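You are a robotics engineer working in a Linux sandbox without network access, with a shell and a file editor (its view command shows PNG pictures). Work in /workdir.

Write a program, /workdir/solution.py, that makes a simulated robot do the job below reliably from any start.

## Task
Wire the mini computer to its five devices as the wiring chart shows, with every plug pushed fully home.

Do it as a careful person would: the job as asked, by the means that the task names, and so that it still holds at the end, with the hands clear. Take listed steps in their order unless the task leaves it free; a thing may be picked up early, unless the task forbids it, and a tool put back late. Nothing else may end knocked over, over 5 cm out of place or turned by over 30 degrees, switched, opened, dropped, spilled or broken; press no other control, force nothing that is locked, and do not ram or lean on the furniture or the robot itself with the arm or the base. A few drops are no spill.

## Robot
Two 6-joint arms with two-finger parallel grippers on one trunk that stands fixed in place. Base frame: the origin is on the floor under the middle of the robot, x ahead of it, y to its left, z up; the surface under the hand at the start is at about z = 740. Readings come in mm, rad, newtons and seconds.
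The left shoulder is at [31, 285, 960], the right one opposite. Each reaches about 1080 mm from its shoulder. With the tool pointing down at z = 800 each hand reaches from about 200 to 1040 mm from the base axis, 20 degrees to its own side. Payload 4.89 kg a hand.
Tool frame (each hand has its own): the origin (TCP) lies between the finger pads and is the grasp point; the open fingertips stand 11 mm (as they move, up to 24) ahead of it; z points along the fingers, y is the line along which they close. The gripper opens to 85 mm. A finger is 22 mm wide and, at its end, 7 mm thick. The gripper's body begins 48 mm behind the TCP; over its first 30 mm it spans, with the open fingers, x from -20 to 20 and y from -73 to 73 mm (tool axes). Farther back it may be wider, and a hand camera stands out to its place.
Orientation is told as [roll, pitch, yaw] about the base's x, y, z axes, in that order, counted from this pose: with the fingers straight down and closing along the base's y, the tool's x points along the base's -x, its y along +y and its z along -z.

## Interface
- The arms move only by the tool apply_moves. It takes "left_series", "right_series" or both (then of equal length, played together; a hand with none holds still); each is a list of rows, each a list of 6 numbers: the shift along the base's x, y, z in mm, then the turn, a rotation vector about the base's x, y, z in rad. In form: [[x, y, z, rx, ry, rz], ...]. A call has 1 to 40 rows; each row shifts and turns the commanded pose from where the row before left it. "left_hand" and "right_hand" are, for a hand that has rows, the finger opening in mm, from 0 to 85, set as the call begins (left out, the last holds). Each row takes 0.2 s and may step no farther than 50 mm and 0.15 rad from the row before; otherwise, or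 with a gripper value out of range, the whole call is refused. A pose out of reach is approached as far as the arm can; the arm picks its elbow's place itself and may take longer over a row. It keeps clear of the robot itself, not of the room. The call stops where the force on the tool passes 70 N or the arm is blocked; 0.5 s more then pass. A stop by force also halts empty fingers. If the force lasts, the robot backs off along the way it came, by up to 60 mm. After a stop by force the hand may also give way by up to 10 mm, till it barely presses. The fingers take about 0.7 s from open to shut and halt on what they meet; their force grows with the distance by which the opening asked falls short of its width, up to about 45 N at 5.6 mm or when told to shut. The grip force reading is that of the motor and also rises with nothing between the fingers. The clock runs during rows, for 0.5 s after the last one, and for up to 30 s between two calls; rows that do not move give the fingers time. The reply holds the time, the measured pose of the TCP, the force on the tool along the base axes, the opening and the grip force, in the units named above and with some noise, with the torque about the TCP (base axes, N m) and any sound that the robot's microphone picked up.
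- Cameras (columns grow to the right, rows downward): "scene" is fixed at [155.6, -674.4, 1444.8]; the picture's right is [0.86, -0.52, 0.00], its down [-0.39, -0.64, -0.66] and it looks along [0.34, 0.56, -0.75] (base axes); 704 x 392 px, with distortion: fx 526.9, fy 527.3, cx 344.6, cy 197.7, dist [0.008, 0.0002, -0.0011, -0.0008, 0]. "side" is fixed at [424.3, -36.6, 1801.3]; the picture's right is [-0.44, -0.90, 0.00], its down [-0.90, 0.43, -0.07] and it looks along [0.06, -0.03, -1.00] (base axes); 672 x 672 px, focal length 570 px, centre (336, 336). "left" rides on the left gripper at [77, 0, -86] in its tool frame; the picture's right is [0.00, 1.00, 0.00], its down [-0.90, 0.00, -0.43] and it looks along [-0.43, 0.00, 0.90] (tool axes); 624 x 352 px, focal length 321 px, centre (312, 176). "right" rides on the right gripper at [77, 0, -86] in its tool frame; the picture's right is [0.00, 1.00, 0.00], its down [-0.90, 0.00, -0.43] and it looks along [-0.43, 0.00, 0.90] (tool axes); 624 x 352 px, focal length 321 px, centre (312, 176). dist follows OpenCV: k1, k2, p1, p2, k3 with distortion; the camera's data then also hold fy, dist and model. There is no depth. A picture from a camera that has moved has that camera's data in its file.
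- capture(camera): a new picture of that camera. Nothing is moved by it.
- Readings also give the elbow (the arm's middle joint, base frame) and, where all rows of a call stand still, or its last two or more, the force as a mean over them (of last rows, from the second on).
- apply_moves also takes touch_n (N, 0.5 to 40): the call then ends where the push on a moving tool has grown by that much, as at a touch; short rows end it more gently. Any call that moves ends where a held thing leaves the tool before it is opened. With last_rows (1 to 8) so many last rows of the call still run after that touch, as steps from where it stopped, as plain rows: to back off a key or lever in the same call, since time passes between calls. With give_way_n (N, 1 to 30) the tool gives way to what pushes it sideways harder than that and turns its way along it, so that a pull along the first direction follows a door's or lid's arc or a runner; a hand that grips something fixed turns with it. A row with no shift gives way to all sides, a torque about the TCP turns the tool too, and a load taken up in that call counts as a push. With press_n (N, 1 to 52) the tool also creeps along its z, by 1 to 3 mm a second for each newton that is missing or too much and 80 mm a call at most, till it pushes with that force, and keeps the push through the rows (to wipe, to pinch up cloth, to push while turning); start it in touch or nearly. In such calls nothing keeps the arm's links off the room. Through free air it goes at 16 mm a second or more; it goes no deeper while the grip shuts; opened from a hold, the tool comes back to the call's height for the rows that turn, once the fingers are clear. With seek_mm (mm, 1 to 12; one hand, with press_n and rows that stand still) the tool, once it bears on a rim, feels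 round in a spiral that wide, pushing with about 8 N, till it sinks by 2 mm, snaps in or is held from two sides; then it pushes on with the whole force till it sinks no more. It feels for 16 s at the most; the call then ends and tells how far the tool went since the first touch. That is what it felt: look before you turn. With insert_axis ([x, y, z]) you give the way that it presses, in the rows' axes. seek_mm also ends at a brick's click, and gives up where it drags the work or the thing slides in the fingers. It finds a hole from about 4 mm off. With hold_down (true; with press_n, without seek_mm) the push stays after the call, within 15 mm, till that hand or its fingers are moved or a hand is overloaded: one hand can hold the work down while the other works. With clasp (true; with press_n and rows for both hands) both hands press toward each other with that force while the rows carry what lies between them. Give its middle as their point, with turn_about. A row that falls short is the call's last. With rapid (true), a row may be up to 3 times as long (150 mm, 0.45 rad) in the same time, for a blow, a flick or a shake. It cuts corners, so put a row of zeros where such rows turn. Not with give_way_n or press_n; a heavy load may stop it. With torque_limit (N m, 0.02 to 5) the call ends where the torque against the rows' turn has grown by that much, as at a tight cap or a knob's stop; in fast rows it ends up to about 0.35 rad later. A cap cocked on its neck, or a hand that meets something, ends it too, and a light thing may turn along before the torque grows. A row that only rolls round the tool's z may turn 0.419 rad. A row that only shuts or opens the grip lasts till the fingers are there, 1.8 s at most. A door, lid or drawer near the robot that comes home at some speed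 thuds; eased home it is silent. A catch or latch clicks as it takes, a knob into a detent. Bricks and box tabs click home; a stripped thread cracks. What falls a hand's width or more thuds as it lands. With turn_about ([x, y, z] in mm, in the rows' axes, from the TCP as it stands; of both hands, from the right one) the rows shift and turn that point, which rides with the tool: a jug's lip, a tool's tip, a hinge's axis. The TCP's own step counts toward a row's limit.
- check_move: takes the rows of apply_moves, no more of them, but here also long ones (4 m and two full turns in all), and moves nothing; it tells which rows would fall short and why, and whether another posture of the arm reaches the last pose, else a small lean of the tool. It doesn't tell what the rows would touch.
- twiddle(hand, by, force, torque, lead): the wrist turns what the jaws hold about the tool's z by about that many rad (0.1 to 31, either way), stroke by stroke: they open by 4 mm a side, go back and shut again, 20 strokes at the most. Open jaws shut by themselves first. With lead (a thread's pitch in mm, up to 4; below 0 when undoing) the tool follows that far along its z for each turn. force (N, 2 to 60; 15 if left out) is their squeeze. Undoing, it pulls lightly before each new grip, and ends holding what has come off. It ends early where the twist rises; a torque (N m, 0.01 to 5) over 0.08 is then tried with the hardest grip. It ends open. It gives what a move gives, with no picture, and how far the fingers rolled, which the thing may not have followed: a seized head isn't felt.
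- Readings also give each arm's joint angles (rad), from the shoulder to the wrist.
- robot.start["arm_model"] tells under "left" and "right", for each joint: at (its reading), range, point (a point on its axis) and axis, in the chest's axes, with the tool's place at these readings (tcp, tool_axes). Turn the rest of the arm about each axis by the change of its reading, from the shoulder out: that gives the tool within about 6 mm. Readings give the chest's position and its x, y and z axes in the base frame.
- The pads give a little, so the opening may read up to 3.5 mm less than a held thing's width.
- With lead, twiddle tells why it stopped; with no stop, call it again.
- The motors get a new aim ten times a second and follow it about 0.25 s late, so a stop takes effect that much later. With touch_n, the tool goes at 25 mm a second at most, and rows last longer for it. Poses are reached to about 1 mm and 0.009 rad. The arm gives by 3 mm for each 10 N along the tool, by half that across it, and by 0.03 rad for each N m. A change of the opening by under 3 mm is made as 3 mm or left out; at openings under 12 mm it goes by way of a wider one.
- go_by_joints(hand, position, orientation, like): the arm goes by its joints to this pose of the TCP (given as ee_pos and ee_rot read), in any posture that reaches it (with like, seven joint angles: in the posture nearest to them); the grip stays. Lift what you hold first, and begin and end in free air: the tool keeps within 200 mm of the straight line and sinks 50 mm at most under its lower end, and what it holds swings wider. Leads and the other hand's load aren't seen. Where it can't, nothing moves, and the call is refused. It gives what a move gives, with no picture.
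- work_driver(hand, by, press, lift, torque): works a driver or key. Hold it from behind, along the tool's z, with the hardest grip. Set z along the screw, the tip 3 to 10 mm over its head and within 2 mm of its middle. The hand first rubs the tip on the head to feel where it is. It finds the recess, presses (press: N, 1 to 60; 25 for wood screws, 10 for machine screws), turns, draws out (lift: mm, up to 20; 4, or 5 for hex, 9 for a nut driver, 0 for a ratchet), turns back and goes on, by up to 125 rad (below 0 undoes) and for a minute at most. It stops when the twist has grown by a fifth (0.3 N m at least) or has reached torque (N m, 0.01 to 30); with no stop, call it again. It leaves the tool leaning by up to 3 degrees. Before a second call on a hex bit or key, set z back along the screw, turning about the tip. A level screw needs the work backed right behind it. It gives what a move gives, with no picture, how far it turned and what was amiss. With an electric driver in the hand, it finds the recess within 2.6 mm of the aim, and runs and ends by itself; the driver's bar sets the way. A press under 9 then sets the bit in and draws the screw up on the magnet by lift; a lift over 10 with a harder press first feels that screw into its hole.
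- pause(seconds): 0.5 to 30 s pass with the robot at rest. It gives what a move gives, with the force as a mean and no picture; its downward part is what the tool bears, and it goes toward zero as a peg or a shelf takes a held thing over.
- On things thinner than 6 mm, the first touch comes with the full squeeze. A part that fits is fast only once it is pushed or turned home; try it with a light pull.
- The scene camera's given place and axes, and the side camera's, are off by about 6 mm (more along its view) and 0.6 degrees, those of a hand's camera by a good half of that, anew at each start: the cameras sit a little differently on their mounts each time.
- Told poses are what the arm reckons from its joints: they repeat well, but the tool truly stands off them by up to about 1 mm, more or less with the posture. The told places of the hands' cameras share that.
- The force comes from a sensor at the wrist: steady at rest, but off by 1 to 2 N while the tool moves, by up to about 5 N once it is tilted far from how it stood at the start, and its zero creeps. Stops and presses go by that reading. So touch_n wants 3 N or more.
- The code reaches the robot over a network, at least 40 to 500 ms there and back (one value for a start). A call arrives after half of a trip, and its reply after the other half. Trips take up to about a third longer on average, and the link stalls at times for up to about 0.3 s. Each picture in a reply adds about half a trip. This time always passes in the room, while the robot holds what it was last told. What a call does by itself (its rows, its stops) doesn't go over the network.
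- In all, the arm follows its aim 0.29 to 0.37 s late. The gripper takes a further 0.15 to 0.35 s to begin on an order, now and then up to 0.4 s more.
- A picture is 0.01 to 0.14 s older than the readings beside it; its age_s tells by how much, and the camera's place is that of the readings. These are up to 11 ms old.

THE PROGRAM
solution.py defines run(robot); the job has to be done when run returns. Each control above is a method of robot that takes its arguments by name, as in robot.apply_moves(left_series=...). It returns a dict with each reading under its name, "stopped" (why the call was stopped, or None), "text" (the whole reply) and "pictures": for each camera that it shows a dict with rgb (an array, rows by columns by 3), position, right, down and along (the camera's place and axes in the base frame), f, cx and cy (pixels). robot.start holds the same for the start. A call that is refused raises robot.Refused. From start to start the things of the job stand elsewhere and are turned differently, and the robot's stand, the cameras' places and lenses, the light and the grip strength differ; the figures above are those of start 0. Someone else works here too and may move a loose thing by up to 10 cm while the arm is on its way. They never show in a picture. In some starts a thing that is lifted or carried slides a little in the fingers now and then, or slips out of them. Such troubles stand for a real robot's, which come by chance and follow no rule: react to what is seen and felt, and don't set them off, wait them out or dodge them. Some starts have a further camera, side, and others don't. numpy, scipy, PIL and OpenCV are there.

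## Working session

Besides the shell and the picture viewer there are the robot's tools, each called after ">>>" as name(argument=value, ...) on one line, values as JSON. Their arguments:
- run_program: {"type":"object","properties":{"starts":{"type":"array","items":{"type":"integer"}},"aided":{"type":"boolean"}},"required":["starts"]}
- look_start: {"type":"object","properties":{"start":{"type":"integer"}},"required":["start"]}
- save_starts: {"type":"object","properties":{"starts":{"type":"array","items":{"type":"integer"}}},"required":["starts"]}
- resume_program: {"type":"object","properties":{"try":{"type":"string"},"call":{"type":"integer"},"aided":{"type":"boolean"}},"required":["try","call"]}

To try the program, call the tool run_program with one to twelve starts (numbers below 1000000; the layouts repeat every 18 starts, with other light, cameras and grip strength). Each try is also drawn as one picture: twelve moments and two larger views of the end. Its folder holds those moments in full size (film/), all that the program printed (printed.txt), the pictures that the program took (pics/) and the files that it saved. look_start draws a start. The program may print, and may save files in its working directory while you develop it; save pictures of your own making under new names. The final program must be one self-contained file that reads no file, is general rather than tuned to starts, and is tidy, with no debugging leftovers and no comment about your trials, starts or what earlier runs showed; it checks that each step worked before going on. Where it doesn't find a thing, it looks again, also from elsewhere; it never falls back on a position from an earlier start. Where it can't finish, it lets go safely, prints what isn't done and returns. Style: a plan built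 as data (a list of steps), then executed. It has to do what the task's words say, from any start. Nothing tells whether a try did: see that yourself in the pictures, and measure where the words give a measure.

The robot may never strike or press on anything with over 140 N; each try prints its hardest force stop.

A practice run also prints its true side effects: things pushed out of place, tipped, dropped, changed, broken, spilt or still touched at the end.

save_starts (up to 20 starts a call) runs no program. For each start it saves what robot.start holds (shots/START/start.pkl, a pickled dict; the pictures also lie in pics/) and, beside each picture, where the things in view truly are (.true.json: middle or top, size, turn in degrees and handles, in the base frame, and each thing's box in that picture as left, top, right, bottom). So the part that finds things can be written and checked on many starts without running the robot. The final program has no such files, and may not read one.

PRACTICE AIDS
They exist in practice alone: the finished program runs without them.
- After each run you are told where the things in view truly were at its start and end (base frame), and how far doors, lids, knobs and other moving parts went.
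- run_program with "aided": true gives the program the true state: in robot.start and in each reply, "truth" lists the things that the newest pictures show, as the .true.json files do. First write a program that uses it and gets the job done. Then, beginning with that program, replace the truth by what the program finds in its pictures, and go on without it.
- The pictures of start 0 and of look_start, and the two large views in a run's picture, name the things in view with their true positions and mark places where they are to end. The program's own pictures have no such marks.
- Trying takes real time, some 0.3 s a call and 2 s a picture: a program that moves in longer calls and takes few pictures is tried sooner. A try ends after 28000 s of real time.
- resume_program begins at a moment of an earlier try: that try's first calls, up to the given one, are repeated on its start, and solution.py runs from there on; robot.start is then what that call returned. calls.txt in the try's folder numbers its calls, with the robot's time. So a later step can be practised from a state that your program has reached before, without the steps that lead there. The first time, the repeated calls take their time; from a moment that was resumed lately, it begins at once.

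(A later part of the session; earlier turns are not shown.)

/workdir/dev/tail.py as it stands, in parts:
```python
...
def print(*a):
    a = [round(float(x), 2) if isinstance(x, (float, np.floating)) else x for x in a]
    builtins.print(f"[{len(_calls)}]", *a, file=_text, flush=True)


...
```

>>> run_program(starts=[1,2,4,5,7,8,9,11,13,14,16,17], aided=true)

```text
start 1: the program ran to its end; ended at 668 s after 287 calls; force stops 0; side effects: none; picture: runs/010_start1/film.png
truly, at the start (base frame, mm): blue network lead middle [340.0, 145.0, 743.0]; blue network plug middle [460.0, 204.0, 746.0], turned -82.0 degrees; blue network plug middle [471.0, 120.0, 746.0], turned -82.0 degrees; black power lead middle [406.0, 70.0, 742.0]; black power plug middle [545.0, 96.0, 746.0], turned -114.0 degrees; black power plug middle [511.0, 20.0, 746.0], turned -114.0 degrees; white disk lead middle [428.0, -106.0, 742.0]; white disk plug middle [558.0, -80.0, 745.0], turned -97.0 degrees; white disk plug middle [548.0, -163.0, 745.0], turned -97.0 degrees; red screen lead middle [345.0, -263.0, 743.0]; red screen plug middle [452.0, -184.0, 746.0], turned -72.0 degrees; red screen plug middle [478.0, -264.0, 746.0], turned -72.0 degrees; green sound lead middle [368.0, -377.0, 742.0]; green sound plug middle [494.0, -331.0, 745.0], turned -88.0 degrees; green sound plug middle [497.0, -415.0, 745.0], turned -88.0 degrees; wiring chart middle [864.0, -110.0, 943.0], turned -90.0 degrees
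truly, at the end (base frame, mm): blue network lead middle [476.0, 41.0, 757.0]; blue network plug middle [592.0, 155.0, 774.0], turned -90.0 degrees; blue network plug middle [592.0, -70.0, 774.0], turned -90.0 degrees; black power lead middle [478.0, -25.0, 756.0]; black power plug middle [591.0, 60.0, 774.0], turned -89.0 degrees; black power plug middle [591.0, -30.0, 774.0], turned -90.0 degrees; white disk lead middle [466.0, -225.0, 756.0]; white disk plug middle [589.0, -189.0, 774.0], turned -92.0 degrees; white disk plug middle [590.0, -270.0, 774.0], turned -90.0 degrees; red screen lead middle [500.0, -270.0, 761.0]; red screen plug middle [590.0, -110.0, 774.0], turned -89.0 degrees; red screen plug middle [591.0, -439.0, 774.0], turned -91.0 degrees; green sound lead middle [476.0, -261.0, 758.0]; green sound plug middle [593.0, -150.0, 774.0], turned -90.0 degrees; green sound plug middle [593.0, -360.0, 774.0], turned -90.0 degrees
1 setbacks; [287] RESULT 10 [287] real 820 sim 660.1 668.0

start 2: the program ran to its end; ended at 736 s after 374 calls; force stops 0; side effects: none; picture: runs/010_start2/film.png
truly, at the start (base frame, mm): blue network lead middle [351.0, 426.0, 743.0]; blue network plug middle [482.0, 397.0, 746.0], turned -121.0 degrees; blue network plug middle [439.0, 325.0, 746.0], turned -121.0 degrees; black power lead middle [334.0, 169.0, 744.0]; black power plug middle [470.0, 177.0, 746.0], turned -105.0 degrees; black power plug middle [438.0, 91.0, 746.0], turned -104.0 degrees; white disk lead middle [348.0, 86.0, 742.0]; white disk plug middle [466.0, 138.0, 745.0], turned -92.0 degrees; white disk plug middle [479.0, 49.0, 745.0], turned -88.0 degrees; red screen lead middle [323.0, -46.0, 743.0];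 red screen plug middle [453.0, -25.0, 746.0], turned -99.0 degrees; red screen plug middle [440.0, -108.0, 746.0], turned -99.0 degrees; green sound lead middle [376.0, -211.0, 742.0]; green sound plug middle [505.0, -174.0, 745.0], turned -92.0 degrees; green sound plug middle [502.0, -258.0, 745.0], turned -92.0 degrees; wiring chart middle [814.0, 90.0, 943.0], turned -90.0 degrees
truly, at the end (base frame, mm): blue network lead middle [426.0, 242.0, 756.0]; blue network plug middle [542.0, 355.0, 774.0], turned -90.0 degrees; blue network plug middle [542.0, 130.0, 774.0], turned -90.0 degrees; black power lead middle [427.0, 177.0, 755.0]; black power plug middle [541.0, 260.0, 774.0], turned -89.0 degrees; black power plug middle [540.0, 170.0, 774.0], turned -88.0 degrees; white disk lead middle [443.0, 29.0, 757.0]; white disk plug middle [540.0, 11.0, 773.0], turned -92.0 degrees; white disk plug middle [540.0, -69.0, 774.0], turned -91.0 degrees; red screen lead middle [449.0, -74.0, 761.0]; red screen plug middle [540.0, 90.0, 775.0], turned -90.0 degrees; red screen plug middle [540.0, -239.0, 774.0], turned -91.0 degrees; green sound lead middle [425.0, -60.0, 754.0]; green sound plug middle [543.0, 50.0, 774.0], turned -90.0 degrees; green sound plug middle [543.0, -160.0, 774.0], turned -90.0 degrees
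1 setbacks; [374] RESULT 10 [374] real 1034 sim 725.9 735.6

start 4: the program ran to its end; ended at 669 s after 360 calls; force stops 0; side effects: none; picture: runs/010_start4/film.png
truly, at the start (base frame, mm): blue network lead middle [354.0, 148.0, 743.0]; blue network plug middle [462.0, 228.0, 746.0], turned -72.0 degrees; blue network plug middle [488.0, 148.0, 746.0], turned -72.0 degrees; black power lead middle [266.0, -31.0, 742.0]; black power plug middle [391.0, 12.0, 746.0], turned -90.0 degrees; black power plug middle [392.0, -72.0, 746.0], turned -90.0 degrees; white disk lead middle [374.0, -31.0, 744.0]; white disk plug middle [494.0, 18.0, 745.0], turned -86.0 degrees; white disk plug middle [500.0, -66.0, 745.0], turned -86.0 degrees; red screen lead middle [378.0, -189.0, 743.0]; red screen plug middle [498.0, -138.0, 746.0], turned -86.0 degrees; red screen plug middle [503.0, -221.0, 746.0], turned -86.0 degrees; green sound lead middle [279.0, -301.0, 742.0]; green sound plug middle [393.0, -230.0, 745.0], turned -76.0 degrees; green sound plug middle [413.0, -311.0, 745.0], turned -76.0 degrees; wiring chart middle [813.0, -56.0, 943.0], turned -90.0 degrees
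truly, at the end (base frame, mm): blue network lead middle [426.0, 91.0, 756.0]; blue network plug middle [542.0, 205.0, 774.0], turned -90.0 degrees; blue network plug middle [542.0, -20.0, 774.0], turned -90.0 degrees; black power lead middle [269.0, -36.0, 742.0]; black power plug middle [400.0, -23.0, 746.0], turned -93.0 degrees; black power plug middle [384.0, -39.0, 746.0], turned -73.0 degrees; white disk lead middle [418.0, -183.0, 758.0]; white disk plug middle [540.0, -140.0, 775.0], turned -90.0 degrees; white disk plug middle [540.0, -220.0, 774.0], turned -90.0 degrees; red screen lead middle [451.0, -222.0, 755.0]; red screen plug middle [540.0, -60.0, 773.0], turned -89.0 degrees; red screen plug middle [540.0, -390.0, 774.0], turned -91.0 degrees; green sound lead middle [425.0, -206.0, 754.0]; green sound plug middle [543.0, -100.0, 774.0], turned -90.0 degrees; green sound plug middle [543.0, -310.0, 774.0], turned -90.0 degrees
1 setbacks; [360] RESULT 8 [360] real 797 sim 661.6 669.1

start 5: the program ran to its end; ended at 797 s after 356 calls; force stops 0; side effects: none; picture: runs/010_start5/film.png
truly, at the start (base frame, mm): blue network lead middle [265.0, 195.0, 742.0]; blue network plug middle [398.0, 213.0, 746.0], turned -101.0 degrees; blue network plug middle [383.0, 131.0, 746.0], turned -101.0 degrees; black power lead middle [383.0, 78.0, 746.0]; black power plug middle [469.0, 171.0, 746.0], turned -58.0 degrees; black power plug middle [513.0, 99.0, 746.0], turned -58.0 degrees; white disk lead middle [370.0, -43.0, 742.0]; white disk plug middle [483.0, 20.0, 745.0], turned -87.0 degrees; white disk plug middle [503.0, -62.0, 745.0], turned -78.0 degrees; red screen lead middle [277.0, -60.0, 743.0]; red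 screen plug middle [400.0, -29.0, 746.0], turned -95.0 degrees; red screen plug middle [404.0, -104.0, 746.0], turned -89.0 degrees; green sound lead middle [346.0, -371.0, 742.0]; green sound plug middle [445.0, -280.0, 745.0], turned -66.0 degrees; green sound plug middle [480.0, -357.0, 745.0], turned -66.0 degrees; wiring chart middle [814.0, -10.0, 943.0], turned -90.0 degrees
truly, at the end (base frame, mm): blue network lead middle [426.0, 144.0, 757.0]; blue network plug middle [542.0, 255.0, 774.0], turned -90.0 degrees; blue network plug middle [542.0, 30.0, 774.0], turned -91.0 degrees; black power lead middle [420.0, 126.0, 758.0]; black power plug middle [541.0, 160.0, 774.0], turned -90.0 degrees; black power plug middle [541.0, 70.0, 774.0], turned -90.0 degrees; white disk lead middle [450.0, -63.0, 758.0]; white disk plug middle [540.0, -89.0, 773.0], turned -94.0 degrees; white disk plug middle [540.0, -170.0, 774.0], turned -91.0 degrees; red screen lead middle [351.0, -8.0, 744.0]; red screen plug middle [478.0, 8.0, 746.0], turned -103.0 degrees; red screen plug middle [433.0, 42.0, 748.0], turned -29.0 degrees; green sound lead middle [430.0, -124.0, 758.0]; green sound plug middle [533.0, -45.0, 751.0], turned -122.0 degrees; green sound plug middle [543.0, -260.0, 774.0], turned -90.0 degrees
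3 setbacks; [356] RESULT 8 [356] real 1009 sim 787.3 797.0

start 7: the program ran to its end; ended at 758 s after 337 calls; force stops 0; side effects: none; picture: runs/010_start7/film.png
truly, at the start (base frame, mm): blue network lead middle [347.0, 158.0, 743.0]; blue network plug middle [458.0, 233.0, 746.0], turned -74.0 degrees; blue network plug middle [481.0, 152.0, 746.0], turned -74.0 degrees; black power lead middle [430.0, 128.0, 746.0]; black power plug middle [559.0, 123.0, 746.0], turned -111.0 degrees; black power plug middle [529.0, 44.0, 746.0], turned -111.0 degrees; white disk lead middle [361.0, -92.0, 742.0]; white disk plug middle [487.0, -51.0, 745.0], turned -91.0 degrees; white disk plug middle [486.0, -135.0, 745.0], turned -91.0 degrees; red screen lead middle [359.0, -237.0, 743.0]; red screen plug middle [474.0, -177.0, 746.0], turned -79.0 degrees; red screen plug middle [490.0, -249.0, 746.0], turned -80.0 degrees; green sound lead middle [360.0, -271.0, 744.0]; green sound plug middle [494.0, -307.0, 745.0], turned -111.0 degrees; green sound plug middle [439.0, -373.0, 745.0], turned -128.0 degrees; wiring chart middle [864.0, -60.0, 943.0], turned -90.0 degrees
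truly, at the end (base frame, mm): blue network lead middle [476.0, 91.0, 758.0]; blue network plug middle [592.0, 205.0, 774.0], turned -90.0 degrees; blue network plug middle [592.0, -20.0, 774.0], turned -90.0 degrees; black power lead middle [471.0, 76.0, 757.0]; black power plug middle [591.0, 110.0, 774.0], turned -90.0 degrees; black power plug middle [591.0, 20.0, 773.0], turned -90.0 degrees; white disk lead middle [466.0, -176.0, 754.0]; white disk plug middle [589.0, -140.0, 773.0], turned -91.0 degrees; white disk plug middle [589.0, -220.0, 773.0], turned -91.0 degrees; red screen lead middle [513.0, -221.0, 761.0]; red screen plug middle [590.0, -60.0, 774.0], turned -90.0 degrees; red screen plug middle [590.0, -390.0, 774.0], turned -91.0 degrees; green sound lead middle [515.0, -239.0, 768.0]; green sound plug middle [593.0, -100.0, 774.0], turned -89.0 degrees; green sound plug middle [593.0, -310.0, 774.0], turned -90.0 degrees
2 setbacks; [337] RESULT 10 [337] real 921 sim 748.9 757.9

start 8: the program ran to its end; ended at 862 s after 411 calls; force stops 0; side effects: none; picture: runs/010_start8/film.png
truly, at the start (base frame, mm): blue network lead middle [279.0, 263.0, 743.0]; blue network plug middle [395.0, 329.0, 746.0], turned -79.0 degrees; blue network plug middle [412.0, 247.0, 746.0], turned -79.0 degrees; black power lead middle [326.0, 99.0, 743.0]; black power plug middle [447.0, 151.0, 746.0], turned -85.0 degrees; black power plug middle [454.0, 68.0, 746.0], turned -85.0 degrees; white disk lead middle [356.0, -102.0, 742.0]; white disk plug middle [469.0, -33.0, 745.0], turned -77.0 degrees; white disk plug middle [488.0, -115.0, 745.0], turned -77.0 degrees; red screen lead middle [278.0, -89.0, 743.0]; red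 screen plug middle [386.0, -13.0, 746.0], turned -73.0 degrees; red screen plug middle [411.0, -93.0, 746.0], turned -73.0 degrees; green sound lead middle [295.0, -351.0, 742.0]; green sound plug middle [368.0, -239.0, 745.0], turned -51.0 degrees; green sound plug middle [421.0, -304.0, 745.0], turned -51.0 degrees; wiring chart middle [814.0, -10.0, 943.0], turned -90.0 degrees
truly, at the end (base frame, mm): blue network lead middle [261.0, 262.0, 742.0]; blue network plug middle [395.0, 329.0, 746.0], turned -79.0 degrees; blue network plug middle [377.0, 219.0, 746.0], turned -78.0 degrees; black power lead middle [417.0, 121.0, 755.0]; black power plug middle [540.0, 160.0, 773.0], turned -90.0 degrees; black power plug middle [541.0, 71.0, 773.0], turned -92.0 degrees; white disk lead middle [419.0, -149.0, 753.0]; white disk plug middle [540.0, -90.0, 774.0], turned -89.0 degrees; white disk plug middle [540.0, -170.0, 774.0], turned -89.0 degrees; red screen lead middle [450.0, -174.0, 758.0]; red screen plug middle [540.0, -10.0, 774.0], turned -88.0 degrees; red screen plug middle [540.0, -340.0, 774.0], turned -91.0 degrees; green sound lead middle [424.0, -153.0, 758.0]; green sound plug middle [543.0, -50.0, 774.0], turned -90.0 degrees; green sound plug middle [543.0, -260.0, 774.0], turned -90.0 degrees
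1 setbacks; [411] RESULT 8 [411] real 949 sim 851.7 861.6

start 9: the program ran to its end; ended at 742 s after 312 calls; force stops 0; side effects: none; picture: runs/010_start9/film.png
truly, at the start (base frame, mm): blue network lead middle [276.0, 210.0, 739.0]; blue network plug middle [409.0, 208.0, 746.0], turned -109.0 degrees; blue network plug middle [383.0, 129.0, 747.0], turned -110.0 degrees; black power lead middle [408.0, 143.0, 743.0]; black power plug middle [540.0, 160.0, 746.0], turned -101.0 degrees; black power plug middle [524.0, 78.0, 746.0], turned -101.0 degrees; white disk lead middle [426.0, -14.0, 742.0]; white disk plug middle [549.0, 35.0, 745.0], turned -87.0 degrees; white disk plug middle [554.0, -49.0, 745.0], turned -87.0 degrees; red screen lead middle [406.0, -68.0, 743.0]; red screen plug middle [522.0, -7.0, 746.0], turned -81.0 degrees; red screen plug middle [537.0, -90.0, 746.0], turned -80.0 degrees; green sound lead middle [430.0, -238.0, 742.0]; green sound plug middle [563.0, -260.0, 745.0], turned -118.0 degrees; green sound plug middle [524.0, -334.0, 745.0], turned -118.0 degrees
truly, at the end (base frame, mm): blue network lead middle [476.0, 141.0, 758.0]; blue network plug middle [592.0, 255.0, 774.0], turned -90.0 degrees; blue network plug middle [592.0, 30.0, 774.0], turned -90.0 degrees; black power lead middle [452.0, 158.0, 743.0]; black power plug middle [583.0, 148.0, 746.0], turned -114.0 degrees; black power plug middle [550.0, 64.0, 746.0], turned -113.0 degrees; white disk lead middle [484.0, -177.0, 752.0]; white disk plug middle [590.0, -90.0, 773.0], turned -89.0 degrees; white disk plug middle [590.0, -170.0, 773.0], turned -89.0 degrees; red screen lead middle [475.0, -213.0, 752.0];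 red screen plug middle [550.0, -53.0, 746.0], turned -31.0 degrees; red screen plug middle [590.0, -339.0, 775.0], turned -91.0 degrees; green sound lead middle [479.0, -176.0, 758.0]; green sound plug middle [593.0, -50.0, 774.0], turned -90.0 degrees; green sound plug middle [593.0, -260.0, 774.0], turned -90.0 degrees
11 setbacks; [312] RESULT 7 [312] real 813 sim 731.7 741.7

start 11: the program ran to its end; ended at 773 s after 407 calls; force stops 0; side effects: none; picture: runs/010_start11/film.png
truly, at the start (base frame, mm): blue network lead middle [322.0, 333.0, 743.0]; blue network plug middle [455.0, 346.0, 746.0], turned -103.0 degrees; blue network plug middle [437.0, 264.0, 746.0], turned -103.0 degrees; black power lead middle [329.0, 224.0, 743.0]; black power plug middle [461.0, 215.0, 746.0], turned -112.0 degrees; black power plug middle [429.0, 138.0, 746.0], turned -112.0 degrees; white disk lead middle [364.0, 26.0, 747.0]; white disk plug middle [489.0, 50.0, 745.0], turned -97.0 degrees; white disk plug middle [478.0, -34.0, 745.0], turned -97.0 degrees; red screen lead middle [280.0, -3.0, 742.0]; red screen plug middle [399.0, 55.0, 746.0], turned -83.0 degrees; red screen plug middle [409.0, -28.0, 746.0], turned -83.0 degrees; green sound lead middle [368.0, -278.0, 742.0]; green sound plug middle [502.0, -269.0, 745.0], turned -104.0 degrees; green sound plug middle [482.0, -350.0, 745.0], turned -104.0 degrees; wiring chart middle [814.0, 40.0, 943.0], turned -90.0 degrees
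truly, at the end (base frame, mm): blue network lead middle [426.0, 191.0, 759.0]; blue network plug middle [542.0, 305.0, 775.0], turned -90.0 degrees; blue network plug middle [542.0, 80.0, 774.0], turned -90.0 degrees; black power lead middle [417.0, 171.0, 754.0]; black power plug middle [541.0, 210.0, 774.0], turned -90.0 degrees; black power plug middle [541.0, 120.0, 774.0], turned -90.0 degrees; white disk lead middle [423.0, -96.0, 756.0]; white disk plug middle [540.0, -41.0, 773.0], turned -86.0 degrees; white disk plug middle [540.0, -120.0, 774.0], turned -90.0 degrees; red screen lead middle [450.0, -124.0, 759.0]; red screen plug middle [540.0, 40.0, 774.0], turned -89.0 degrees; red screen plug middle [540.0, -288.0, 774.0], turned -94.0 degrees; green sound lead middle [424.0, -104.0, 758.0]; green sound plug middle [543.0, 0.0, 774.0], turned -90.0 degrees; green sound plug middle [543.0, -210.0, 774.0], turned -90.0 degrees
3 setbacks; [407] RESULT 10 [407] real 981 sim 764.0 772.8

start 13: the program ran to its end; ended at 615 s after 289 calls; force stops 0; side effects: none; picture: runs/010_start13/film.png
truly, at the start (base frame, mm): blue network lead middle [356.0, 365.0, 743.0]; blue network plug middle [490.0, 367.0, 746.0], turned -108.0 degrees; blue network plug middle [464.0, 287.0, 746.0], turned -108.0 degrees; black power lead middle [307.0, 56.0, 742.0]; black power plug middle [389.0, 160.0, 746.0], turned -57.0 degrees; black power plug middle [435.0, 89.0, 746.0], turned -57.0 degrees; white disk lead middle [365.0, 97.0, 746.0]; white disk plug middle [503.0, 115.0, 745.0], turned -113.0 degrees; white disk plug middle [470.0, 37.0, 745.0], turned -113.0 degrees; red screen lead middle [311.0, -101.0, 743.0]; red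 screen plug middle [412.0, -17.0, 746.0], turned -69.0 degrees; red screen plug middle [443.0, -95.0, 746.0], turned -69.0 degrees; green sound lead middle [262.0, -236.0, 742.0]; green sound plug middle [397.0, -235.0, 745.0], turned -107.0 degrees; green sound plug middle [371.0, -315.0, 745.0], turned -107.0 degrees; wiring chart middle [814.0, -10.0, 943.0], turned -90.0 degrees
truly, at the end (base frame, mm): blue network lead middle [426.0, 141.0, 758.0]; blue network plug middle [542.0, 255.0, 774.0], turned -90.0 degrees; blue network plug middle [542.0, 30.0, 774.0], turned -90.0 degrees; black power lead middle [417.0, 110.0, 755.0]; black power plug middle [541.0, 160.0, 774.0], turned -90.0 degrees; black power plug middle [541.0, 70.0, 774.0], turned -90.0 degrees; white disk lead middle [423.0, -161.0, 758.0]; white disk plug middle [540.0, -90.0, 774.0], turned -90.0 degrees; white disk plug middle [540.0, -170.0, 774.0], turned -91.0 degrees; red screen lead middle [450.0, -175.0, 758.0]; red screen plug middle [540.0, -10.0, 774.0], turned -90.0 degrees; red screen plug middle [540.0, -340.0, 774.0], turned -90.0 degrees; green sound lead middle [425.0, -157.0, 755.0]; green sound plug middle [543.0, -50.0, 774.0], turned -90.0 degrees; green sound plug middle [543.0, -260.0, 774.0], turned -90.0 degrees
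2 setbacks; [289] RESULT 10 [289] real 780 sim 606.6 615.0

start 14: the program ran to its end; ended at 72 s after 34 calls; force stops 0; side effects: none; picture: runs/010_start14/film.png
truly, at the start (base frame, mm): blue network lead middle [276.0, 279.0, 743.0]; blue network plug middle [393.0, 345.0, 746.0], turned -79.0 degrees; blue network plug middle [409.0, 261.0, 747.0], turned -78.0 degrees; black power lead middle [319.0, 228.0, 743.0]; black power plug middle [446.0, 190.0, 746.0], turned -125.0 degrees; black power plug middle [398.0, 122.0, 746.0], turned -125.0 degrees; white disk lead middle [384.0, -62.0, 742.0]; white disk plug middle [506.0, -12.0, 745.0], turned -86.0 degrees; white disk plug middle [512.0, -96.0, 745.0], turned -86.0 degrees; red screen lead middle [273.0, -46.0, 743.0]; red screen plug middle [385.0, 33.0, 746.0], turned -73.0 degrees; red screen plug middle [401.0, -54.0, 746.0], turned -70.0 degrees; green sound lead middle [369.0, -172.0, 742.0]; green sound plug middle [504.0, -163.0, 745.0], turned -104.0 degrees; green sound plug middle [483.0, -245.0, 745.0], turned -104.0 degrees; wiring chart middle [814.0, 40.0, 943.0], turned -90.0 degrees
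truly, at the end (base frame, mm): blue network lead middle [276.0, 279.0, 743.0]; blue network plug middle [393.0, 345.0, 746.0], turned -79.0 degrees; blue network plug middle [409.0, 261.0, 747.0], turned -78.0 degrees; black power lead middle [319.0, 228.0, 743.0]; black power plug middle [446.0, 190.0, 746.0], turned -125.0 degrees; black power plug middle [398.0, 122.0, 746.0], turned -125.0 degrees; white disk lead middle [384.0, -62.0, 742.0]; white disk plug middle [506.0, -12.0, 745.0], turned -86.0 degrees; white disk plug middle [512.0, -96.0, 745.0], turned -86.0 degrees; red screen lead middle [273.0, -46.0, 743.0]; red screen plug middle [385.0, 33.0, 746.0], turned -73.0 degrees; red screen plug middle [401.0, -54.0, 746.0], turned -70.0 degrees; green sound lead middle [369.0, -172.0, 742.0]; green sound plug middle [504.0, -163.0, 745.0], turned -104.0 degrees; green sound plug middle [483.0, -245.0, 745.0], turned -104.0 degrees; wiring chart middle [814.0, 40.0, 943.0], turned -90.0 degrees
0 setbacks;  [34] real 61 sim 56.6 71.1

start 16: the program ran to its end; ended at 748 s after 366 calls; force stops 0; side effects: none; picture: runs/010_start16/film.png
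truly, at the start (base frame, mm): blue network lead middle [277.0, 329.0, 743.0]; blue network plug middle [406.0, 292.0, 746.0], turned -124.0 degrees; blue network plug middle [358.0, 222.0, 747.0], turned -124.0 degrees; black power lead middle [368.0, 195.0, 743.0]; black power plug middle [495.0, 155.0, 746.0], turned -126.0 degrees; black power plug middle [445.0, 87.0, 746.0], turned -126.0 degrees; white disk lead middle [366.0, 21.0, 742.0]; white disk plug middle [497.0, 39.0, 745.0], turned -101.0 degrees; white disk plug middle [481.0, -44.0, 745.0], turned -101.0 degrees; red screen lead middle [282.0, -164.0, 742.0]; red screen plug middle [392.0, -89.0, 746.0], turned -74.0 degrees; red screen plug middle [414.0, -170.0, 746.0], turned -74.0 degrees; green sound lead middle [274.0, -333.0, 742.0]; green sound plug middle [389.0, -263.0, 745.0], turned -77.0 degrees; green sound plug middle [408.0, -344.0, 745.0], turned -77.0 degrees; wiring chart middle [814.0, -10.0, 943.0], turned -90.0 degrees
truly, at the end (base frame, mm): blue network lead middle [426.0, 141.0, 759.0]; blue network plug middle [542.0, 255.0, 775.0], turned -89.0 degrees; blue network plug middle [542.0, 30.0, 774.0], turned -90.0 degrees; black power lead middle [417.0, 120.0, 754.0]; black power plug middle [541.0, 160.0, 773.0], turned -90.0 degrees; black power plug middle [541.0, 70.0, 774.0], turned -90.0 degrees; white disk lead middle [417.0, -142.0, 756.0]; white disk plug middle [540.0, -90.0, 775.0], turned -90.0 degrees; white disk plug middle [540.0, -170.0, 774.0], turned -90.0 degrees; red screen lead middle [451.0, -175.0, 756.0]; red screen plug middle [540.0, -10.0, 774.0], turned -90.0 degrees; red screen plug middle [540.0, -340.0, 774.0], turned -90.0 degrees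; green sound lead middle [424.0, -153.0, 759.0]; green sound plug middle [543.0, -50.0, 774.0], turned -90.0 degrees; green sound plug middle [543.0, -260.0, 774.0], turned -90.0 degrees
0 setbacks; [366] RESULT 10 [366] real 860 sim 738.0 747.4

start 17: the program ran to its end; ended at 814 s after 490 calls; force stops 0; side effects: none; picture: runs/010_start17/film.png
truly, at the start (base frame, mm): blue network lead middle [332.0, 370.0, 743.0]; blue network plug middle [465.0, 389.0, 746.0], turned -100.0 degrees; blue network plug middle [450.0, 306.0, 746.0], turned -100.0 degrees; black power lead middle [335.0, 140.0, 743.0]; black power plug middle [411.0, 247.0, 746.0], turned -54.0 degrees; black power plug middle [461.0, 181.0, 746.0], turned -55.0 degrees; white disk lead middle [315.0, 64.0, 744.0]; white disk plug middle [447.0, 80.0, 745.0], turned -101.0 degrees; white disk plug middle [429.0, 5.0, 745.0], turned -97.0 degrees; red screen lead middle [380.0, -115.0, 743.0]; red screen plug middle [497.0, -52.0, 746.0], turned -80.0 degrees; red screen plug middle [511.0, -134.0, 746.0], turned -80.0 degrees; green sound lead middle [343.0, -271.0, 742.0]; green sound plug middle [473.0, -234.0, 745.0], turned -93.0 degrees; green sound plug middle [469.0, -318.0, 745.0], turned -93.0 degrees; wiring chart middle [814.0, 40.0, 943.0], turned -90.0 degrees
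truly, at the end (base frame, mm): blue network lead middle [321.0, 365.0, 743.0]; blue network plug middle [465.0, 389.0, 746.0], turned -100.0 degrees; blue network plug middle [414.0, 258.0, 746.0], turned -116.0 degrees; black power lead middle [417.0, 163.0, 756.0]; black power plug middle [541.0, 210.0, 774.0], turned -90.0 degrees; black power plug middle [541.0, 120.0, 774.0], turned -90.0 degrees; white disk lead middle [417.0, -83.0, 756.0]; white disk plug middle [540.0, -40.0, 774.0], turned -90.0 degrees; white disk plug middle [540.0, -120.0, 774.0], turned -90.0 degrees; red screen lead middle [451.0, -125.0, 756.0]; red screen plug middle [540.0, 40.0, 774.0], turned -89.0 degrees; red screen plug middle [541.0, -289.0, 774.0], turned -91.0 degrees; green sound lead middle [406.0, -78.0, 751.0]; green sound plug middle [543.0, 0.0, 774.0], turned -90.0 degrees; green sound plug middle [496.0, -193.0, 749.0], turned -89.0 degrees
5 setbacks; [490] RESULT 7 [490] real 1026 sim 805.3 814.0
```

```bash
cd /workdir && tail -12 runs/010_start14/log.txt | cut -c1-200; for s in 4 5 8; do echo "=== $s"; grep -v -E "press (28|40|52)|stations" runs/010_start$s/log.txt | cut -c1-170 | awk '/order/{f=1} f' | grep -n -E "order|setback|seated|lay ready|stop:|heard|seek" | cut -d: -f2- ; done
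```

```text
[34] Traceback (most recent call last):
  File "solution.py", line 902, in run
    _run(_Spy(robot))
    ~~~~^^^^^^^^^^^^^
  File "solution.py", line 809, in run
    measure(hand)
    ~~~~~~~^^^^^^
  File "solution.py", line 539, in measure
    raise Setback("the computer's sockets are not seen well")
<run_path>.Setback: the computer's sockets are not seen well

[34] real 61 sim 56.6 71.1
=== 4
[57] order (green, red, white, black, blue)
[72]    lay ready Grip(tilt=np.float64(0.08726646259971647), turn=0.0, along=-50) <green [ 366.4 -193.3  745.6] 13deg 1.00>
[93] seated (green, 'computer')
[110] seated (green, 'speaker')
[120]    lay ready Grip(tilt=np.float64(0.3490658503988659), turn=0.0, along=-2.0) <red [ 438.4 -181.2  746.1] -3deg 1.00>
[141] seated (red, 'screen')
[158] seated (red, 'computer')
[171]       stop: pick<take stopped in row 13 (right hand): the force on the tool changed by as much as was asked; the commanded pose now 
[173]    lay ready Grip(tilt=np.float64(0.08726646259971647), turn=0.0, along=-42) <white [470.2 -24.4 745.6] 5deg 1.00>
[197] setback: white the plug did not go home
[216] seated (white, 'disk')
[233] seated (white, 'computer')
[242]       stop: pick<take stopped in row 12 (left hand): the force on the tool changed by as much as was asked; the commanded pose now l
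[244]    lay ready Grip(tilt=np.float64(0.3490658503988659), turn=0.0, along=-2.0) <black [383.2  21.  745.8] -3deg 1.00>
[256]       stop: pick<take stopped in row 12 (left hand): the force on the tool changed by as much as was asked; the commanded pose now l
[258]    lay ready Grip(tilt=np.float64(0.3490658503988659), turn=0.0, along=-2.0) <black [383.2  21.  745.8] -3deg 1.00>
[270]       stop: pick<take stopped in row 12 (left hand): the force on the tool changed by as much as was asked; the commanded pose now l
[272]    lay ready Grip(tilt=np.float64(0.3490658503988659), turn=0.0, along=-2.0) <black [383.2  21.  745.8] -3deg 1.00>
[284]       stop: pick<take stopped in row 13 (left hand): the force on the tool changed by as much as was asked; the commanded pose now l
[286]    lay ready Grip(tilt=np.float64(0.3490658503988659), turn=0.0, along=-2.0) <black [383.2  21.  745.8] -3deg 1.00>
[298]       stop: pick<take stopped in row 12 (left hand): the force on the tool changed by as much as was asked; the commanded pose now l
[300]    lay ready Grip(tilt=np.float64(0.3490658503988659), turn=0.0, along=-2.0) <black [383.2  21.  745.8] -3deg 1.00>
[312]       stop: pick<take stopped in row 12 (left hand): the force on the tool changed by as much as was asked; the commanded pose now l
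[314]    lay ready Grip(tilt=np.float64(0.3490658503988659), turn=0.0, along=-2.0) <black [383.2  21.  745.8] -3deg 1.00>
[335] seated (blue, 'computer')
[352] seated (blue, 'router')
=== 5
[54] order (black, white, blue, green, red)
[71] seated (black, 'computer')
[88] seated (black, 'power supply')
[106] seated (white, 'disk')
[126] setback: white the plug did not go home
[145] seated (white, 'computer')
[163] seated (blue, 'computer')
[173]    lay ready Grip(tilt=np.float64(0.3490658503988659), turn=0.0, along=-2.0) <blue [350.3 242.2 746.1] 23deg 1.00>
[194] seated (blue, 'router')
[212] seated (green, 'computer')
[223] setback: green the cord is caught
[241] seated (green, 'speaker')
[254]       stop: pick<take stopped in row 13 (right hand): the force on the tool changed by as much as was asked; the commanded pose now 
[256]    lay ready Grip(tilt=np.float64(0.08726646259971647), turn=0.0, along=-50) <red [390.8 -43.3 746.1] 2deg 1.00>
[257]       stop: carry<lay_ready stopped in row 8 (right hand): the force on the tool changed by as much as was asked; the commanded pose now l
[258]       stop: lay_ready<take stopped in row 4 (right hand): the force on the tool changed by as much as was asked; the commanded pose now l
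[275]    lay ready Grip(tilt=np.float64(0.08726646259971647), turn=0.0, along=-26) <red [382.7 -35.3 746.1] 5deg 1.00>
[276]       stop: carry<lay_ready stopped in row 9 (right hand): the force on the tool changed by as much as was asked; the commanded pose now l
[277]       stop: lay_ready<take stopped in row 8 (right hand): the force on the tool changed by as much as was asked; the commanded pose now l
[300]    lay ready Grip(tilt=np.float64(0.08726646259971647), turn=0.0, along=-42) <red [390.7 -19.3 746.1] 19deg 1.00>
[301]       stop: carry<lay_ready stopped in row 6 (right hand): the force on the tool changed by as much as was asked; the commanded pose now l
[302]       stop: lay_ready<take stopped in row 4 (right hand): the force on the tool changed by as much as was asked; the commanded pose now l
[304]        heard: pop
[308] setback: red the hand does not get over the plug
[325]    lay ready Grip(tilt=np.float64(0.08726646259971647), turn=0.0, along=-2.0) <red [454.7 -19.2 746.1] -23deg 1.00>
[344]    lay ready Grip(tilt=np.float64(0.08726646259971647), turn=0.0, along=-34) <red [478.7  20.8 746.1] -19deg 1.00>
[345]       stop: carry<lay_ready stopped in row 7 (right hand): the force on the tool changed by as much as was asked; the commanded pose now l
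=== 8
[54] order (black, blue, red, white, green)
[71] seated (black, 'power supply')
[87]    seek 7.11 None [ 2.1 -2.   0.9  0.9 -1.9  0. ]
[92] seated (black, 'computer')
[96] setback: blue the hand does not get over the plug
[113]    lay ready Grip(tilt=np.float64(0.08726646259971647), turn=0.0, along=-34) <blue [392.1 202.  746.3] 12deg 1.00>
[115]       stop: lay_ready<take stopped in row 3 (left hand): the force on the tool changed by as much as was asked; the commanded pose now li
[136]    lay ready Grip(tilt=np.float64(0.08726646259971647), turn=0.0, along=-34) <blue [384.2 250.  746.3] 8deg 1.00>
[155]    lay ready Grip(tilt=np.float64(0.08726646259971647), turn=0.0, along=-42) <blue [376.1 210.  746.3] 13deg 1.00>
[178]    lay ready Grip(tilt=np.float64(0.08726646259971647), turn=0.0, along=-26) <blue [384.2 258.  746.3] 10deg 1.00>
[197]    lay ready Grip(tilt=np.float64(0.08726646259971647), turn=0.0, along=-50) <blue [376.1 218.  746.3] 13deg 1.00>
[219] seated (red, 'screen')
[236] seated (red, 'computer')
[253] seated (white, 'disk')
[268]    lay ready Grip(tilt=np.float64(0.08726646259971647), turn=0.0, along=-42) <white [430.5   1.  744.8] 23deg 1.00>
[282]    lay ready Grip(tilt=np.float64(0.3490658503988659), turn=0.0, along=-2.0) <white [398.5  41.  744.8] 23deg 1.00>
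[296]    lay ready Grip(tilt=np.float64(0.3490658503988659), turn=0.0, along=-2.0) <white [422.5  -7.  744.8] 23deg 1.00>
[317] seated (white, 'computer')
[340]    lay ready Grip(tilt=np.float64(0.0), turn=0, along=-2.0) <green [ 470.4 -215.9  744.8] 23deg 1.00>
[361] seated (green, 'computer')
[382]    lay ready Grip(tilt=np.float64(0.08726646259971647), turn=0.0, along=-34) <green [ 430.3 -351.9  744.8] -23deg 1.00>
[384]       stop: lay_ready<take stopped in row 3 (right hand): the force on the tool changed by as much as was asked; the commanded pose now l
[403] seated (green, 'speaker')
```

```bash
cd /workdir && for s in 9 17; do echo "=== $s"; grep -v -E "press (28|40|52)|stations" runs/010_start$s/log.txt | sed 's/np.float64//g; s/the force on the tool changed.*/F/' | cut -c1-150 | awk '/order/{f=1} f' | grep -E "order|setback|seated|lay ready|stop:|heard|seek" ; done; for s in 1 2 7 11 13; do echo "== $s"; grep -E "setback|heard" runs/010_start$s/log.txt; done; grep -h "true-believed" runs/010_start*/log.txt | python3 -c "
import sys,re,numpy as np
A=[]
for l in sys.stdin:
    m=re.search(r'\[([^\]]*)\] yaw (\S+) tilt (\S+) open (\S+)',l.split('true-believed')[1]); A.append([float(x) for x in m.group(1).split()]+[float(m.group(k)) for k in (2,3,4)])
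A=np.array(A); np.set_printoptions(precision=1,suppress=True); print(len(A),np.percentile(A,[2,10,50,90,98],axis=0))
"; grep "true-believed" runs/010_start*/log.txt | awk '{ if ($0 !~ /tilt (89|90) /) print }' | cut -c6-
```

```text
=== 9
[54] order (white, blue, black, green, red)
[70] seated (white, 'disk')
[87] seated (white, 'computer')
[105] seated (blue, 'computer')
[122] seated (blue, 'router')
[130] setback: black the plug lies out of reach
[140] setback: black the plug lies out of reach
[150] setback: black the plug lies out of reach
[160] setback: black the plug lies out of reach
[170] setback: black the plug lies out of reach
[180] setback: black the plug lies out of reach
[200] seated (green, 'computer')
[217] seated (green, 'speaker')
[232]    lay ready Grip(tilt=(0.08726646259971647), turn=0.0, along=-42) <red [ 521.1 -131.2  746. ] 12deg 1.00>
[246]    lay ready Grip(tilt=(0.3490658503988659), turn=0.0, along=-2.0) <red [ 513.  -203.2  746. ] 12deg 1.00>
[267] seated (red, 'screen')
[278]       stop: pick<take stopped in row 13 (right hand): F
[280]    lay ready Grip(tilt=(0.08726646259971647), turn=0.0, along=-50) <red [481.1 -35.2 746. ] 23deg 1.00>
[281]       stop: carry<lay_ready stopped in row 4 (right hand): F
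[282]       stop: lay_ready<take stopped in row 5 (right hand): F
[286] setback: red the plug lies out of reach
[290] setback: red the plug lies out of reach
[294] setback: red the plug lies out of reach
[298] setback: red the plug lies out of reach
[302] setback: red the plug lies out of reach
=== 17
[54] order (black, red, white, blue, green)
[71] seated (black, 'computer')
[88] seated (black, 'power supply')
[106] seated (red, 'screen')
[122]       stop: press<insert stopped in row 7 (right hand): it sank and bears again, or is held from two sides; the commanded pose is now t
[122]    seek 4.86 stopped in row 7 (right hand): it sank and bears again, or is held from two sides; the commanded pose is now the measured one [ 2.9
[127] seated (red, 'computer')
[144] seated (white, 'disk')
[161] seated (white, 'computer')
[177]    lay ready Grip(tilt=(0.08726646259971647), turn=0.0, along=-42) <blue [422.9 269.  746.4] -11deg 1.00>
[209]    lay ready Grip(tilt=(0.08726646259971647), turn=0.0, along=-42) <blue [438.9 317.  746.4] -14deg 1.00>
[229]    lay ready Grip(tilt=(0.08726646259971647), turn=0.0, along=-42) <blue [422.9 277.  746.4] -13deg 1.00>
[265]    lay ready Grip(tilt=(0.08726646259971647), turn=0.0, along=-50) <blue [438.9 325.  746.4] -14deg 1.00>
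[285]    lay ready Grip(tilt=(0.08726646259971647), turn=0.0, along=-42) <blue [422.9 285.  746.4] -14deg 1.00>
[308]    lay ready Grip(tilt=(0.08726646259971647), turn=0.0, along=-34) <blue [406.9 245.  746.4] -16deg 1.00>
[309]       stop: carry<lay_ready stopped in row 7 (left hand): the held thing left the tool; the commanded pose is now the measured one
[328]    lay ready Grip(tilt=(0.08726646259971647), turn=0.0, along=-42) <green [ 415.1 -268.6  745.3] -3deg 1.00>
[349] seated (green, 'computer')
[364]    lay ready Grip(tilt=(0.08726646259971647), turn=0.0, along=-2.0) <green [ 407.1 -316.6  745.3] -23deg 1.00>
[384]    seek 1.46 None [12.3 -1.8 -7.9 -0.3 -0.2 -0.3]
[392] setback: green the plug did not go home
[414] setback: green the plug did not go home
[436] setback: green the plug did not go home
[458] setback: green the plug did not go home
[480] setback: green the plug did not go home
== 1
[150] setback: white the plug did not go home
== 2
[91] setback: white the plug did not go home
== 7
[163] setback: white the plug did not go home
[217] setback: green the hand does not get over the plug
== 11
[126] setback: white the plug did not go home
[148] setback: white the plug did not go home
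[380] setback: green the cord is caught
== 13
[123] setback: green the hand does not get over the plug
[262] setback: blue the cord is caught
131 [[-16.   -6.6  -0.7 -33.8  85.2  10.7]
 [ -7.   -0.6  -0.5  -1.   90.   10.8]
 [ -1.1   0.    0.2   0.   90.   15.1]
 [  0.1   0.8   1.2   1.   91.   20.9]
 [  0.6   1.3   3.2   1.  133.8  21.2]]
010_start1/log.txt:[124]       true-believed [-0.1  0.3 -0.6] yaw 0.0 tilt 93 open 21.3
010_start1/log.txt:[148]       true-believed [-13.7   1.4   0. ] yaw 0.0 tilt 91 open 16.7
010_start11/log.txt:[139]       true-believed [-2.4 -0.   2.2] yaw 0.0 tilt 81 open 16.9
010_start11/log.txt:[146]       true-believed [-9.5 -0.4  3. ] yaw 0.0 tilt 82 open 16.9
010_start11/log.txt:[393]       true-believed [-0.9 -0.4  1. ] yaw -1.0 tilt 84 open 10.8
010_start13/log.txt:[245]       true-believed [-1.1  0.1 -0.1] yaw 0.0 tilt 95 open 14.8
010_start17/log.txt:[383]       true-believed [-0.1 -0.6  0.6] yaw -1.0 tilt 91 open 10.9
010_start17/log.txt:[390]       true-believed [-9.5  2.   3.6] yaw 8.0 tilt 152 open 10.9
010_start17/log.txt:[405]       true-believed [-5.2 -2.1  2.8] yaw -10.0 tilt 100 open 10.9
010_start17/log.txt:[412]       true-believed [-16.5  -6.7   0.3] yaw -33.0 tilt 132 open 10.9
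010_start17/log.txt:[427]       true-believed [-5.7 -2.2  3. ] yaw -12.0 tilt 102 open 10.9
010_start17/log.txt:[434]       true-believed [-16.   -6.9   1.9] yaw -36.0 tilt 136 open 10.9
010_start17/log.txt:[449]       true-believed [-6.  -3.3  3.8] yaw -15.0 tilt 103 open 10.9
010_start17/log.txt:[456]       true-believed [-16.   -7.1   1.4] yaw -35.0 tilt 133 open 10.9
010_start17/log.txt:[471]       true-believed [-6.7 -3.4  3.9] yaw -17.0 tilt 103 open 10.9
010_start17/log.txt:[478]       true-believed [-16.5  -6.6   1.3] yaw -35.0 tilt 135 open 10.9
010_start2/log.txt:[65]       true-believed [-6.   0.1  0.4] yaw 0.0 tilt 91 open 16.8
010_start4/log.txt:[195]       true-believed [-6.3  0.1 -0.5] yaw -1.0 tilt 91 open 17.3
010_start4/log.txt:[210]       true-believed [-1.1 -0.4  0.5] yaw 0.0 tilt 87 open 16.7
010_start7/log.txt:[82]       true-believed [-0.7 -0.6 -0.6] yaw 0.0 tilt 91 open 11.7
010_start7/log.txt:[304]       true-believed [-1.1  0.2  1.2] yaw 0.0 tilt 86 open 21.1
010_start8/log.txt:[355]       true-believed [-0.9  1.   1.4] yaw 0.0 tilt 86 open 10.8
010_start9/log.txt:[261]       true-believed [-1.  -0.3  1.2] yaw 0.0 tilt 87 open 21.2
```

```bash
cd /workdir && show(){ sed 's/np.float64//g; s/the force on the tool changed.*/F/' runs/010_start$1/log.txt | awk -F'[][]' -v a=$2 -v b=$3 '$2>=a && $2<=b' | cut -c1-170; echo; }; show 1 128 166; show 2 56 92; show 4 180 216; show 5 108 145; show 7 150 163; show 11 110 166;  grep -h "touch" runs/010_start*/log.txt | awk '{printf "%s/%s ", $3,$5}'; echo; grep -h "press.*True" runs/010_start*/log.txt | awk '{print $3}' | sort | uniq -c
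```

```text
[130] seated (red, 'computer')
[132]   survey [<white [ 549.3 -164.5  745.5] -6deg 0.82>, <white [559.9 -80.9 745.5] -5deg 0.77>]
[135]    inspect <white [ 553.4 -165.1  745.5] -6deg 0.92>
[136]    clutter 0.0 0.0
[139]    grasp short 1.1 opening 16.7
[141]       true-believed [-5.3  1.3 -0.7] yaw 0.0 tilt 90 open 16.7
[143]    touch 5.98 14N 6.01 False
[144]    press 28 6.4 False
[145]    press 40 6.46 False
[146]    press 52 15.03 False
[148]       true-believed [-13.7   1.4   0. ] yaw 0.0 tilt 91 open 16.7
[150] setback: white the plug did not go home
[154]   survey [<white [ 535.3 -274.2  745.5] -6deg 0.83>, <white [561.8 -80.8 745.5] 17deg 0.76>]
[157]    inspect <white [ 535.6 -273.   745.5] -6deg 0.88>
[158]    clutter 0.0 0.0
[161]    grasp short 1.6 opening 16.7
[163]       true-believed [-1.6  0.8  0.2] yaw 0.0 tilt 90 open 16.7
[165]    touch 2.97 14N 5.89 False
[166]    press 28 10.65 True

[56]   survey [<white [481.1  50.3 745.6] 4deg 0.85>, <white [467.4 139.5 745.6] -1deg 0.79>]
[59]    inspect <white [485.   49.8 745.6] 3deg 0.89>
[60]    clutter 0.0 0.0
[63]    grasp short -0.3 opening 16.8
[65]       true-believed [-6.   0.1  0.4] yaw 0.0 tilt 91 open 16.8
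[67]    touch 6.49 14N 7.77 False
[68]    press 28 14.32 True
[71] seated (white, 'disk')
[73]   survey [<white [469.2 141.1 745.6] 5deg 0.80>]
[76]    inspect <white [475.8 140.4 745.6] 5deg 0.80>
[77]    clutter 0.0 0.0
[80]    grasp short 1.1 opening 17.2
[82]       true-believed [-8.  -0.2  0.1] yaw 0.0 tilt 90 open 17.2
[84]    touch 8.48 14N 12.14 False
[85]    press 28 14.11 False
[86]    press 40 14.11 False
[87]    press 52 14.08 False
[89]       true-believed [-7.7 -0.5  0. ] yaw 0.0 tilt 90 open 16.8
[91] setback: white the plug did not go home

[182]    inspect <white [477.2 -25.1 745.6] 11deg 0.80>
[183]    clutter 0.0 0.0
[186]    grasp short -0.2 opening 16.7
[188]       true-believed [-6.9  0.2 -0.5] yaw 0.0 tilt 90 open 16.7
[190]    touch 7.51 14N 7.53 False
[191]    press 28 7.54 False
[192]    press 40 7.53 False
[193]    press 52 7.57 False
[195]       true-believed [-6.3  0.1 -0.5] yaw -1.0 tilt 91 open 17.3
[197] setback: white the plug did not go home
[201]   survey [<white [ 483.4 -220.1  745.6] -18deg 0.86>, <white [495.   18.7 745.6] 20deg 0.79>]
[204]    inspect <white [ 483.8 -220.5  745.6] -18deg 0.86>
[205]    clutter 0.0 0.0
[208]    grasp short 1.1 opening 16.7
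[210]       true-believed [-1.1 -0.4  0.5] yaw 0.0 tilt 87 open 16.7
[212]    touch 1.95 14N 5.3 False
[213]    press 28 10.09 True
[216] seated (white, 'disk')

[108]   survey [<white [483.7  20.7 745.6] 5deg 0.81>]
[111]    inspect <white [491.   20.  745.6] 5deg 0.76>
[112]    clutter 0.0 0.0
[115]    grasp short 1.0 opening 17.1
[117]       true-believed [-7.9  0.2  0. ] yaw 1.0 tilt 90 open 17.1
[119]    touch 9.09 14N 11.73 False
[120]    press 28 13.87 False
[121]    press 40 13.88 False
[122]    press 52 13.87 False
[124]       true-believed [-8.2 -0.2  0.1] yaw 0.0 tilt 90 open 16.8
[126] setback: white the plug did not go home
[130]   survey [<white [493.5 -90.  745.6] -19deg 0.83>]
[133]    inspect <white [493.7 -90.1 745.6] -20deg 0.81>
[134]    clutter 0.0 0.0
[137]    grasp short 1.7 opening 17.1
[139]       true-believed [-1.5  0.2 -0.3] yaw 1.0 tilt 90 open 17.1
[141]    touch 3.79 14N 5.87 False
[142]    press 28 11.08 True
[145] seated (white, 'computer')

[152]    grasp short 1.1 opening 17.2
[154]       true-believed [-6.6  0.   0.6] yaw 0.0 tilt 90 open 17.2
[156]    touch 7.45 14N 11.87 False
[157]    press 28 13.61 False
[158]    press 40 13.58 False
[159]    press 52 13.61 False
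[161]       true-believed [-7.   0.   0.2] yaw 0.0 tilt 89 open 16.7
[163] setback: white the plug did not go home

[111]    inspect <white [497.5  48.2 745.6] -8deg 0.75>
[112]    clutter 0.0 0.0
[115]    grasp short 0.8 opening 17.3
[117]       true-believed [-7.9 -0.4 -0.1] yaw 0.0 tilt 90 open 17.3
[119]    touch 9.11 14N 12.01 False
[120]    press 28 13.48 False
[121]    press 40 13.42 False
[122]    press 52 13.39 False
[124]       true-believed [-7.9 -0.6 -0.2] yaw 0.0 tilt 90 open 16.9
[126] setback: white the plug did not go home
[130]   survey [<white [489.3 -38.5 745.6] 0deg 0.86>]
[133]    inspect <white [490.5 -39.9 745.6] -0deg 0.82>
[134]    clutter 0.0 0.0
[137]    grasp short 1.3 opening 16.9
[139]       true-believed [-2.4 -0.   2.2] yaw 0.0 tilt 81 open 16.9
[141]    touch 3.92 14N 4.89 False
[142]    press 28 6.07 False
[143]    press 40 7.44 False
[144]    press 52 14.2 False
[146]       true-believed [-9.5 -0.4  3. ] yaw 0.0 tilt 82 open 16.9
[148] setback: white the plug did not go home
[152]   survey [<white [488.  -38.7 745.6] 0deg 0.86>]
[155]    inspect <white [489.6 -39.5 745.6] 0deg 0.82>
[156]    clutter 0.0 0.0
[159]    grasp short 2.6 opening 16.9
[160]    lay ready Grip(tilt=(0.3490658503988659), turn=0.0, along=-2.0) <white [447.  -75.8 745.6] 0deg 1.00>
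[166]   survey [<white [447.8 -74.5 745.6] 1deg 0.85>]

4.31/8.61 4.16/6.1 0.69/0.69 0.75/3.77 5.98/6.01 2.97/5.89 7.11/10.57 0.57/0.47 4.5/7.83 2.51/10.55 7.61/14.05 2.85/5.83 0.78/5.36 2.48/4.66 9.11/12.01 3.92/4.89 4.92/8.37 1.2/1.2 8.39/10.44 0.78/4.19 1.43/4.46 0.67/8.43 1.92/8.11 5.04/10.37 4.35/6.41 5.34/9.17 1.58/9.97 1.27/3.06 0.01/0.13 9.11/11.44 2.81/4.92 3.18/9.41 4.87/9.63 2.62/4.63 0.54/4.39 3.61/6.57 2.49/4.35 3.35/7.3 1.14/5.68 3.65/9.04 2.15/8.0 4.13/9.2 5.43/9.25 1.31/5.89 4.06/6.3 0.59/3.79 0.73/0.81 4.29/6.42 4.51/9.66 1.15/8.69 0.01/0.02 5.18/5.04 5.83/5.82 6.39/6.37 6.79/6.65 6.49/7.77 8.48/12.14 4.44/8.03 5.67/9.39 3.55/8.48 0.41/0.46 2.19/9.1 5.01/10.45 2.25/9.86 1.18/3.13 1.02/4.5 4.72/9.45 1.65/9.12 1.54/4.39 -0.07/4.39 7.51/7.53 1.95/5.3 3.3/7.09 5.02/10.51 2.92/8.75 3.31/6.1 4.21/6.59 4.14/8.05 9.09/11.73 3.79/5.87 6.79/11.75 6.0/12.28 2.41/10.05 9.11/14.57 2.42/6.27 4.65/10.24 0.99/1.02 2.57/9.03 6.3/9.02 7.45/11.87 7.82/12.5 1.65/12.86 1.92/10.62 3.41/6.08 1.27/4.54 2.44/4.92 0.38/0.36 1.01/4.49 1.01/2.61 5.41/10.22 8.16/10.74 6.34/9.02 6.04/10.32 7.9/13.25 6.17/8.8 5.71/10.26 4.79/8.94 4.91/9.93 5.41/11.31 1.35/3.91 
     92 28
      1 52
```

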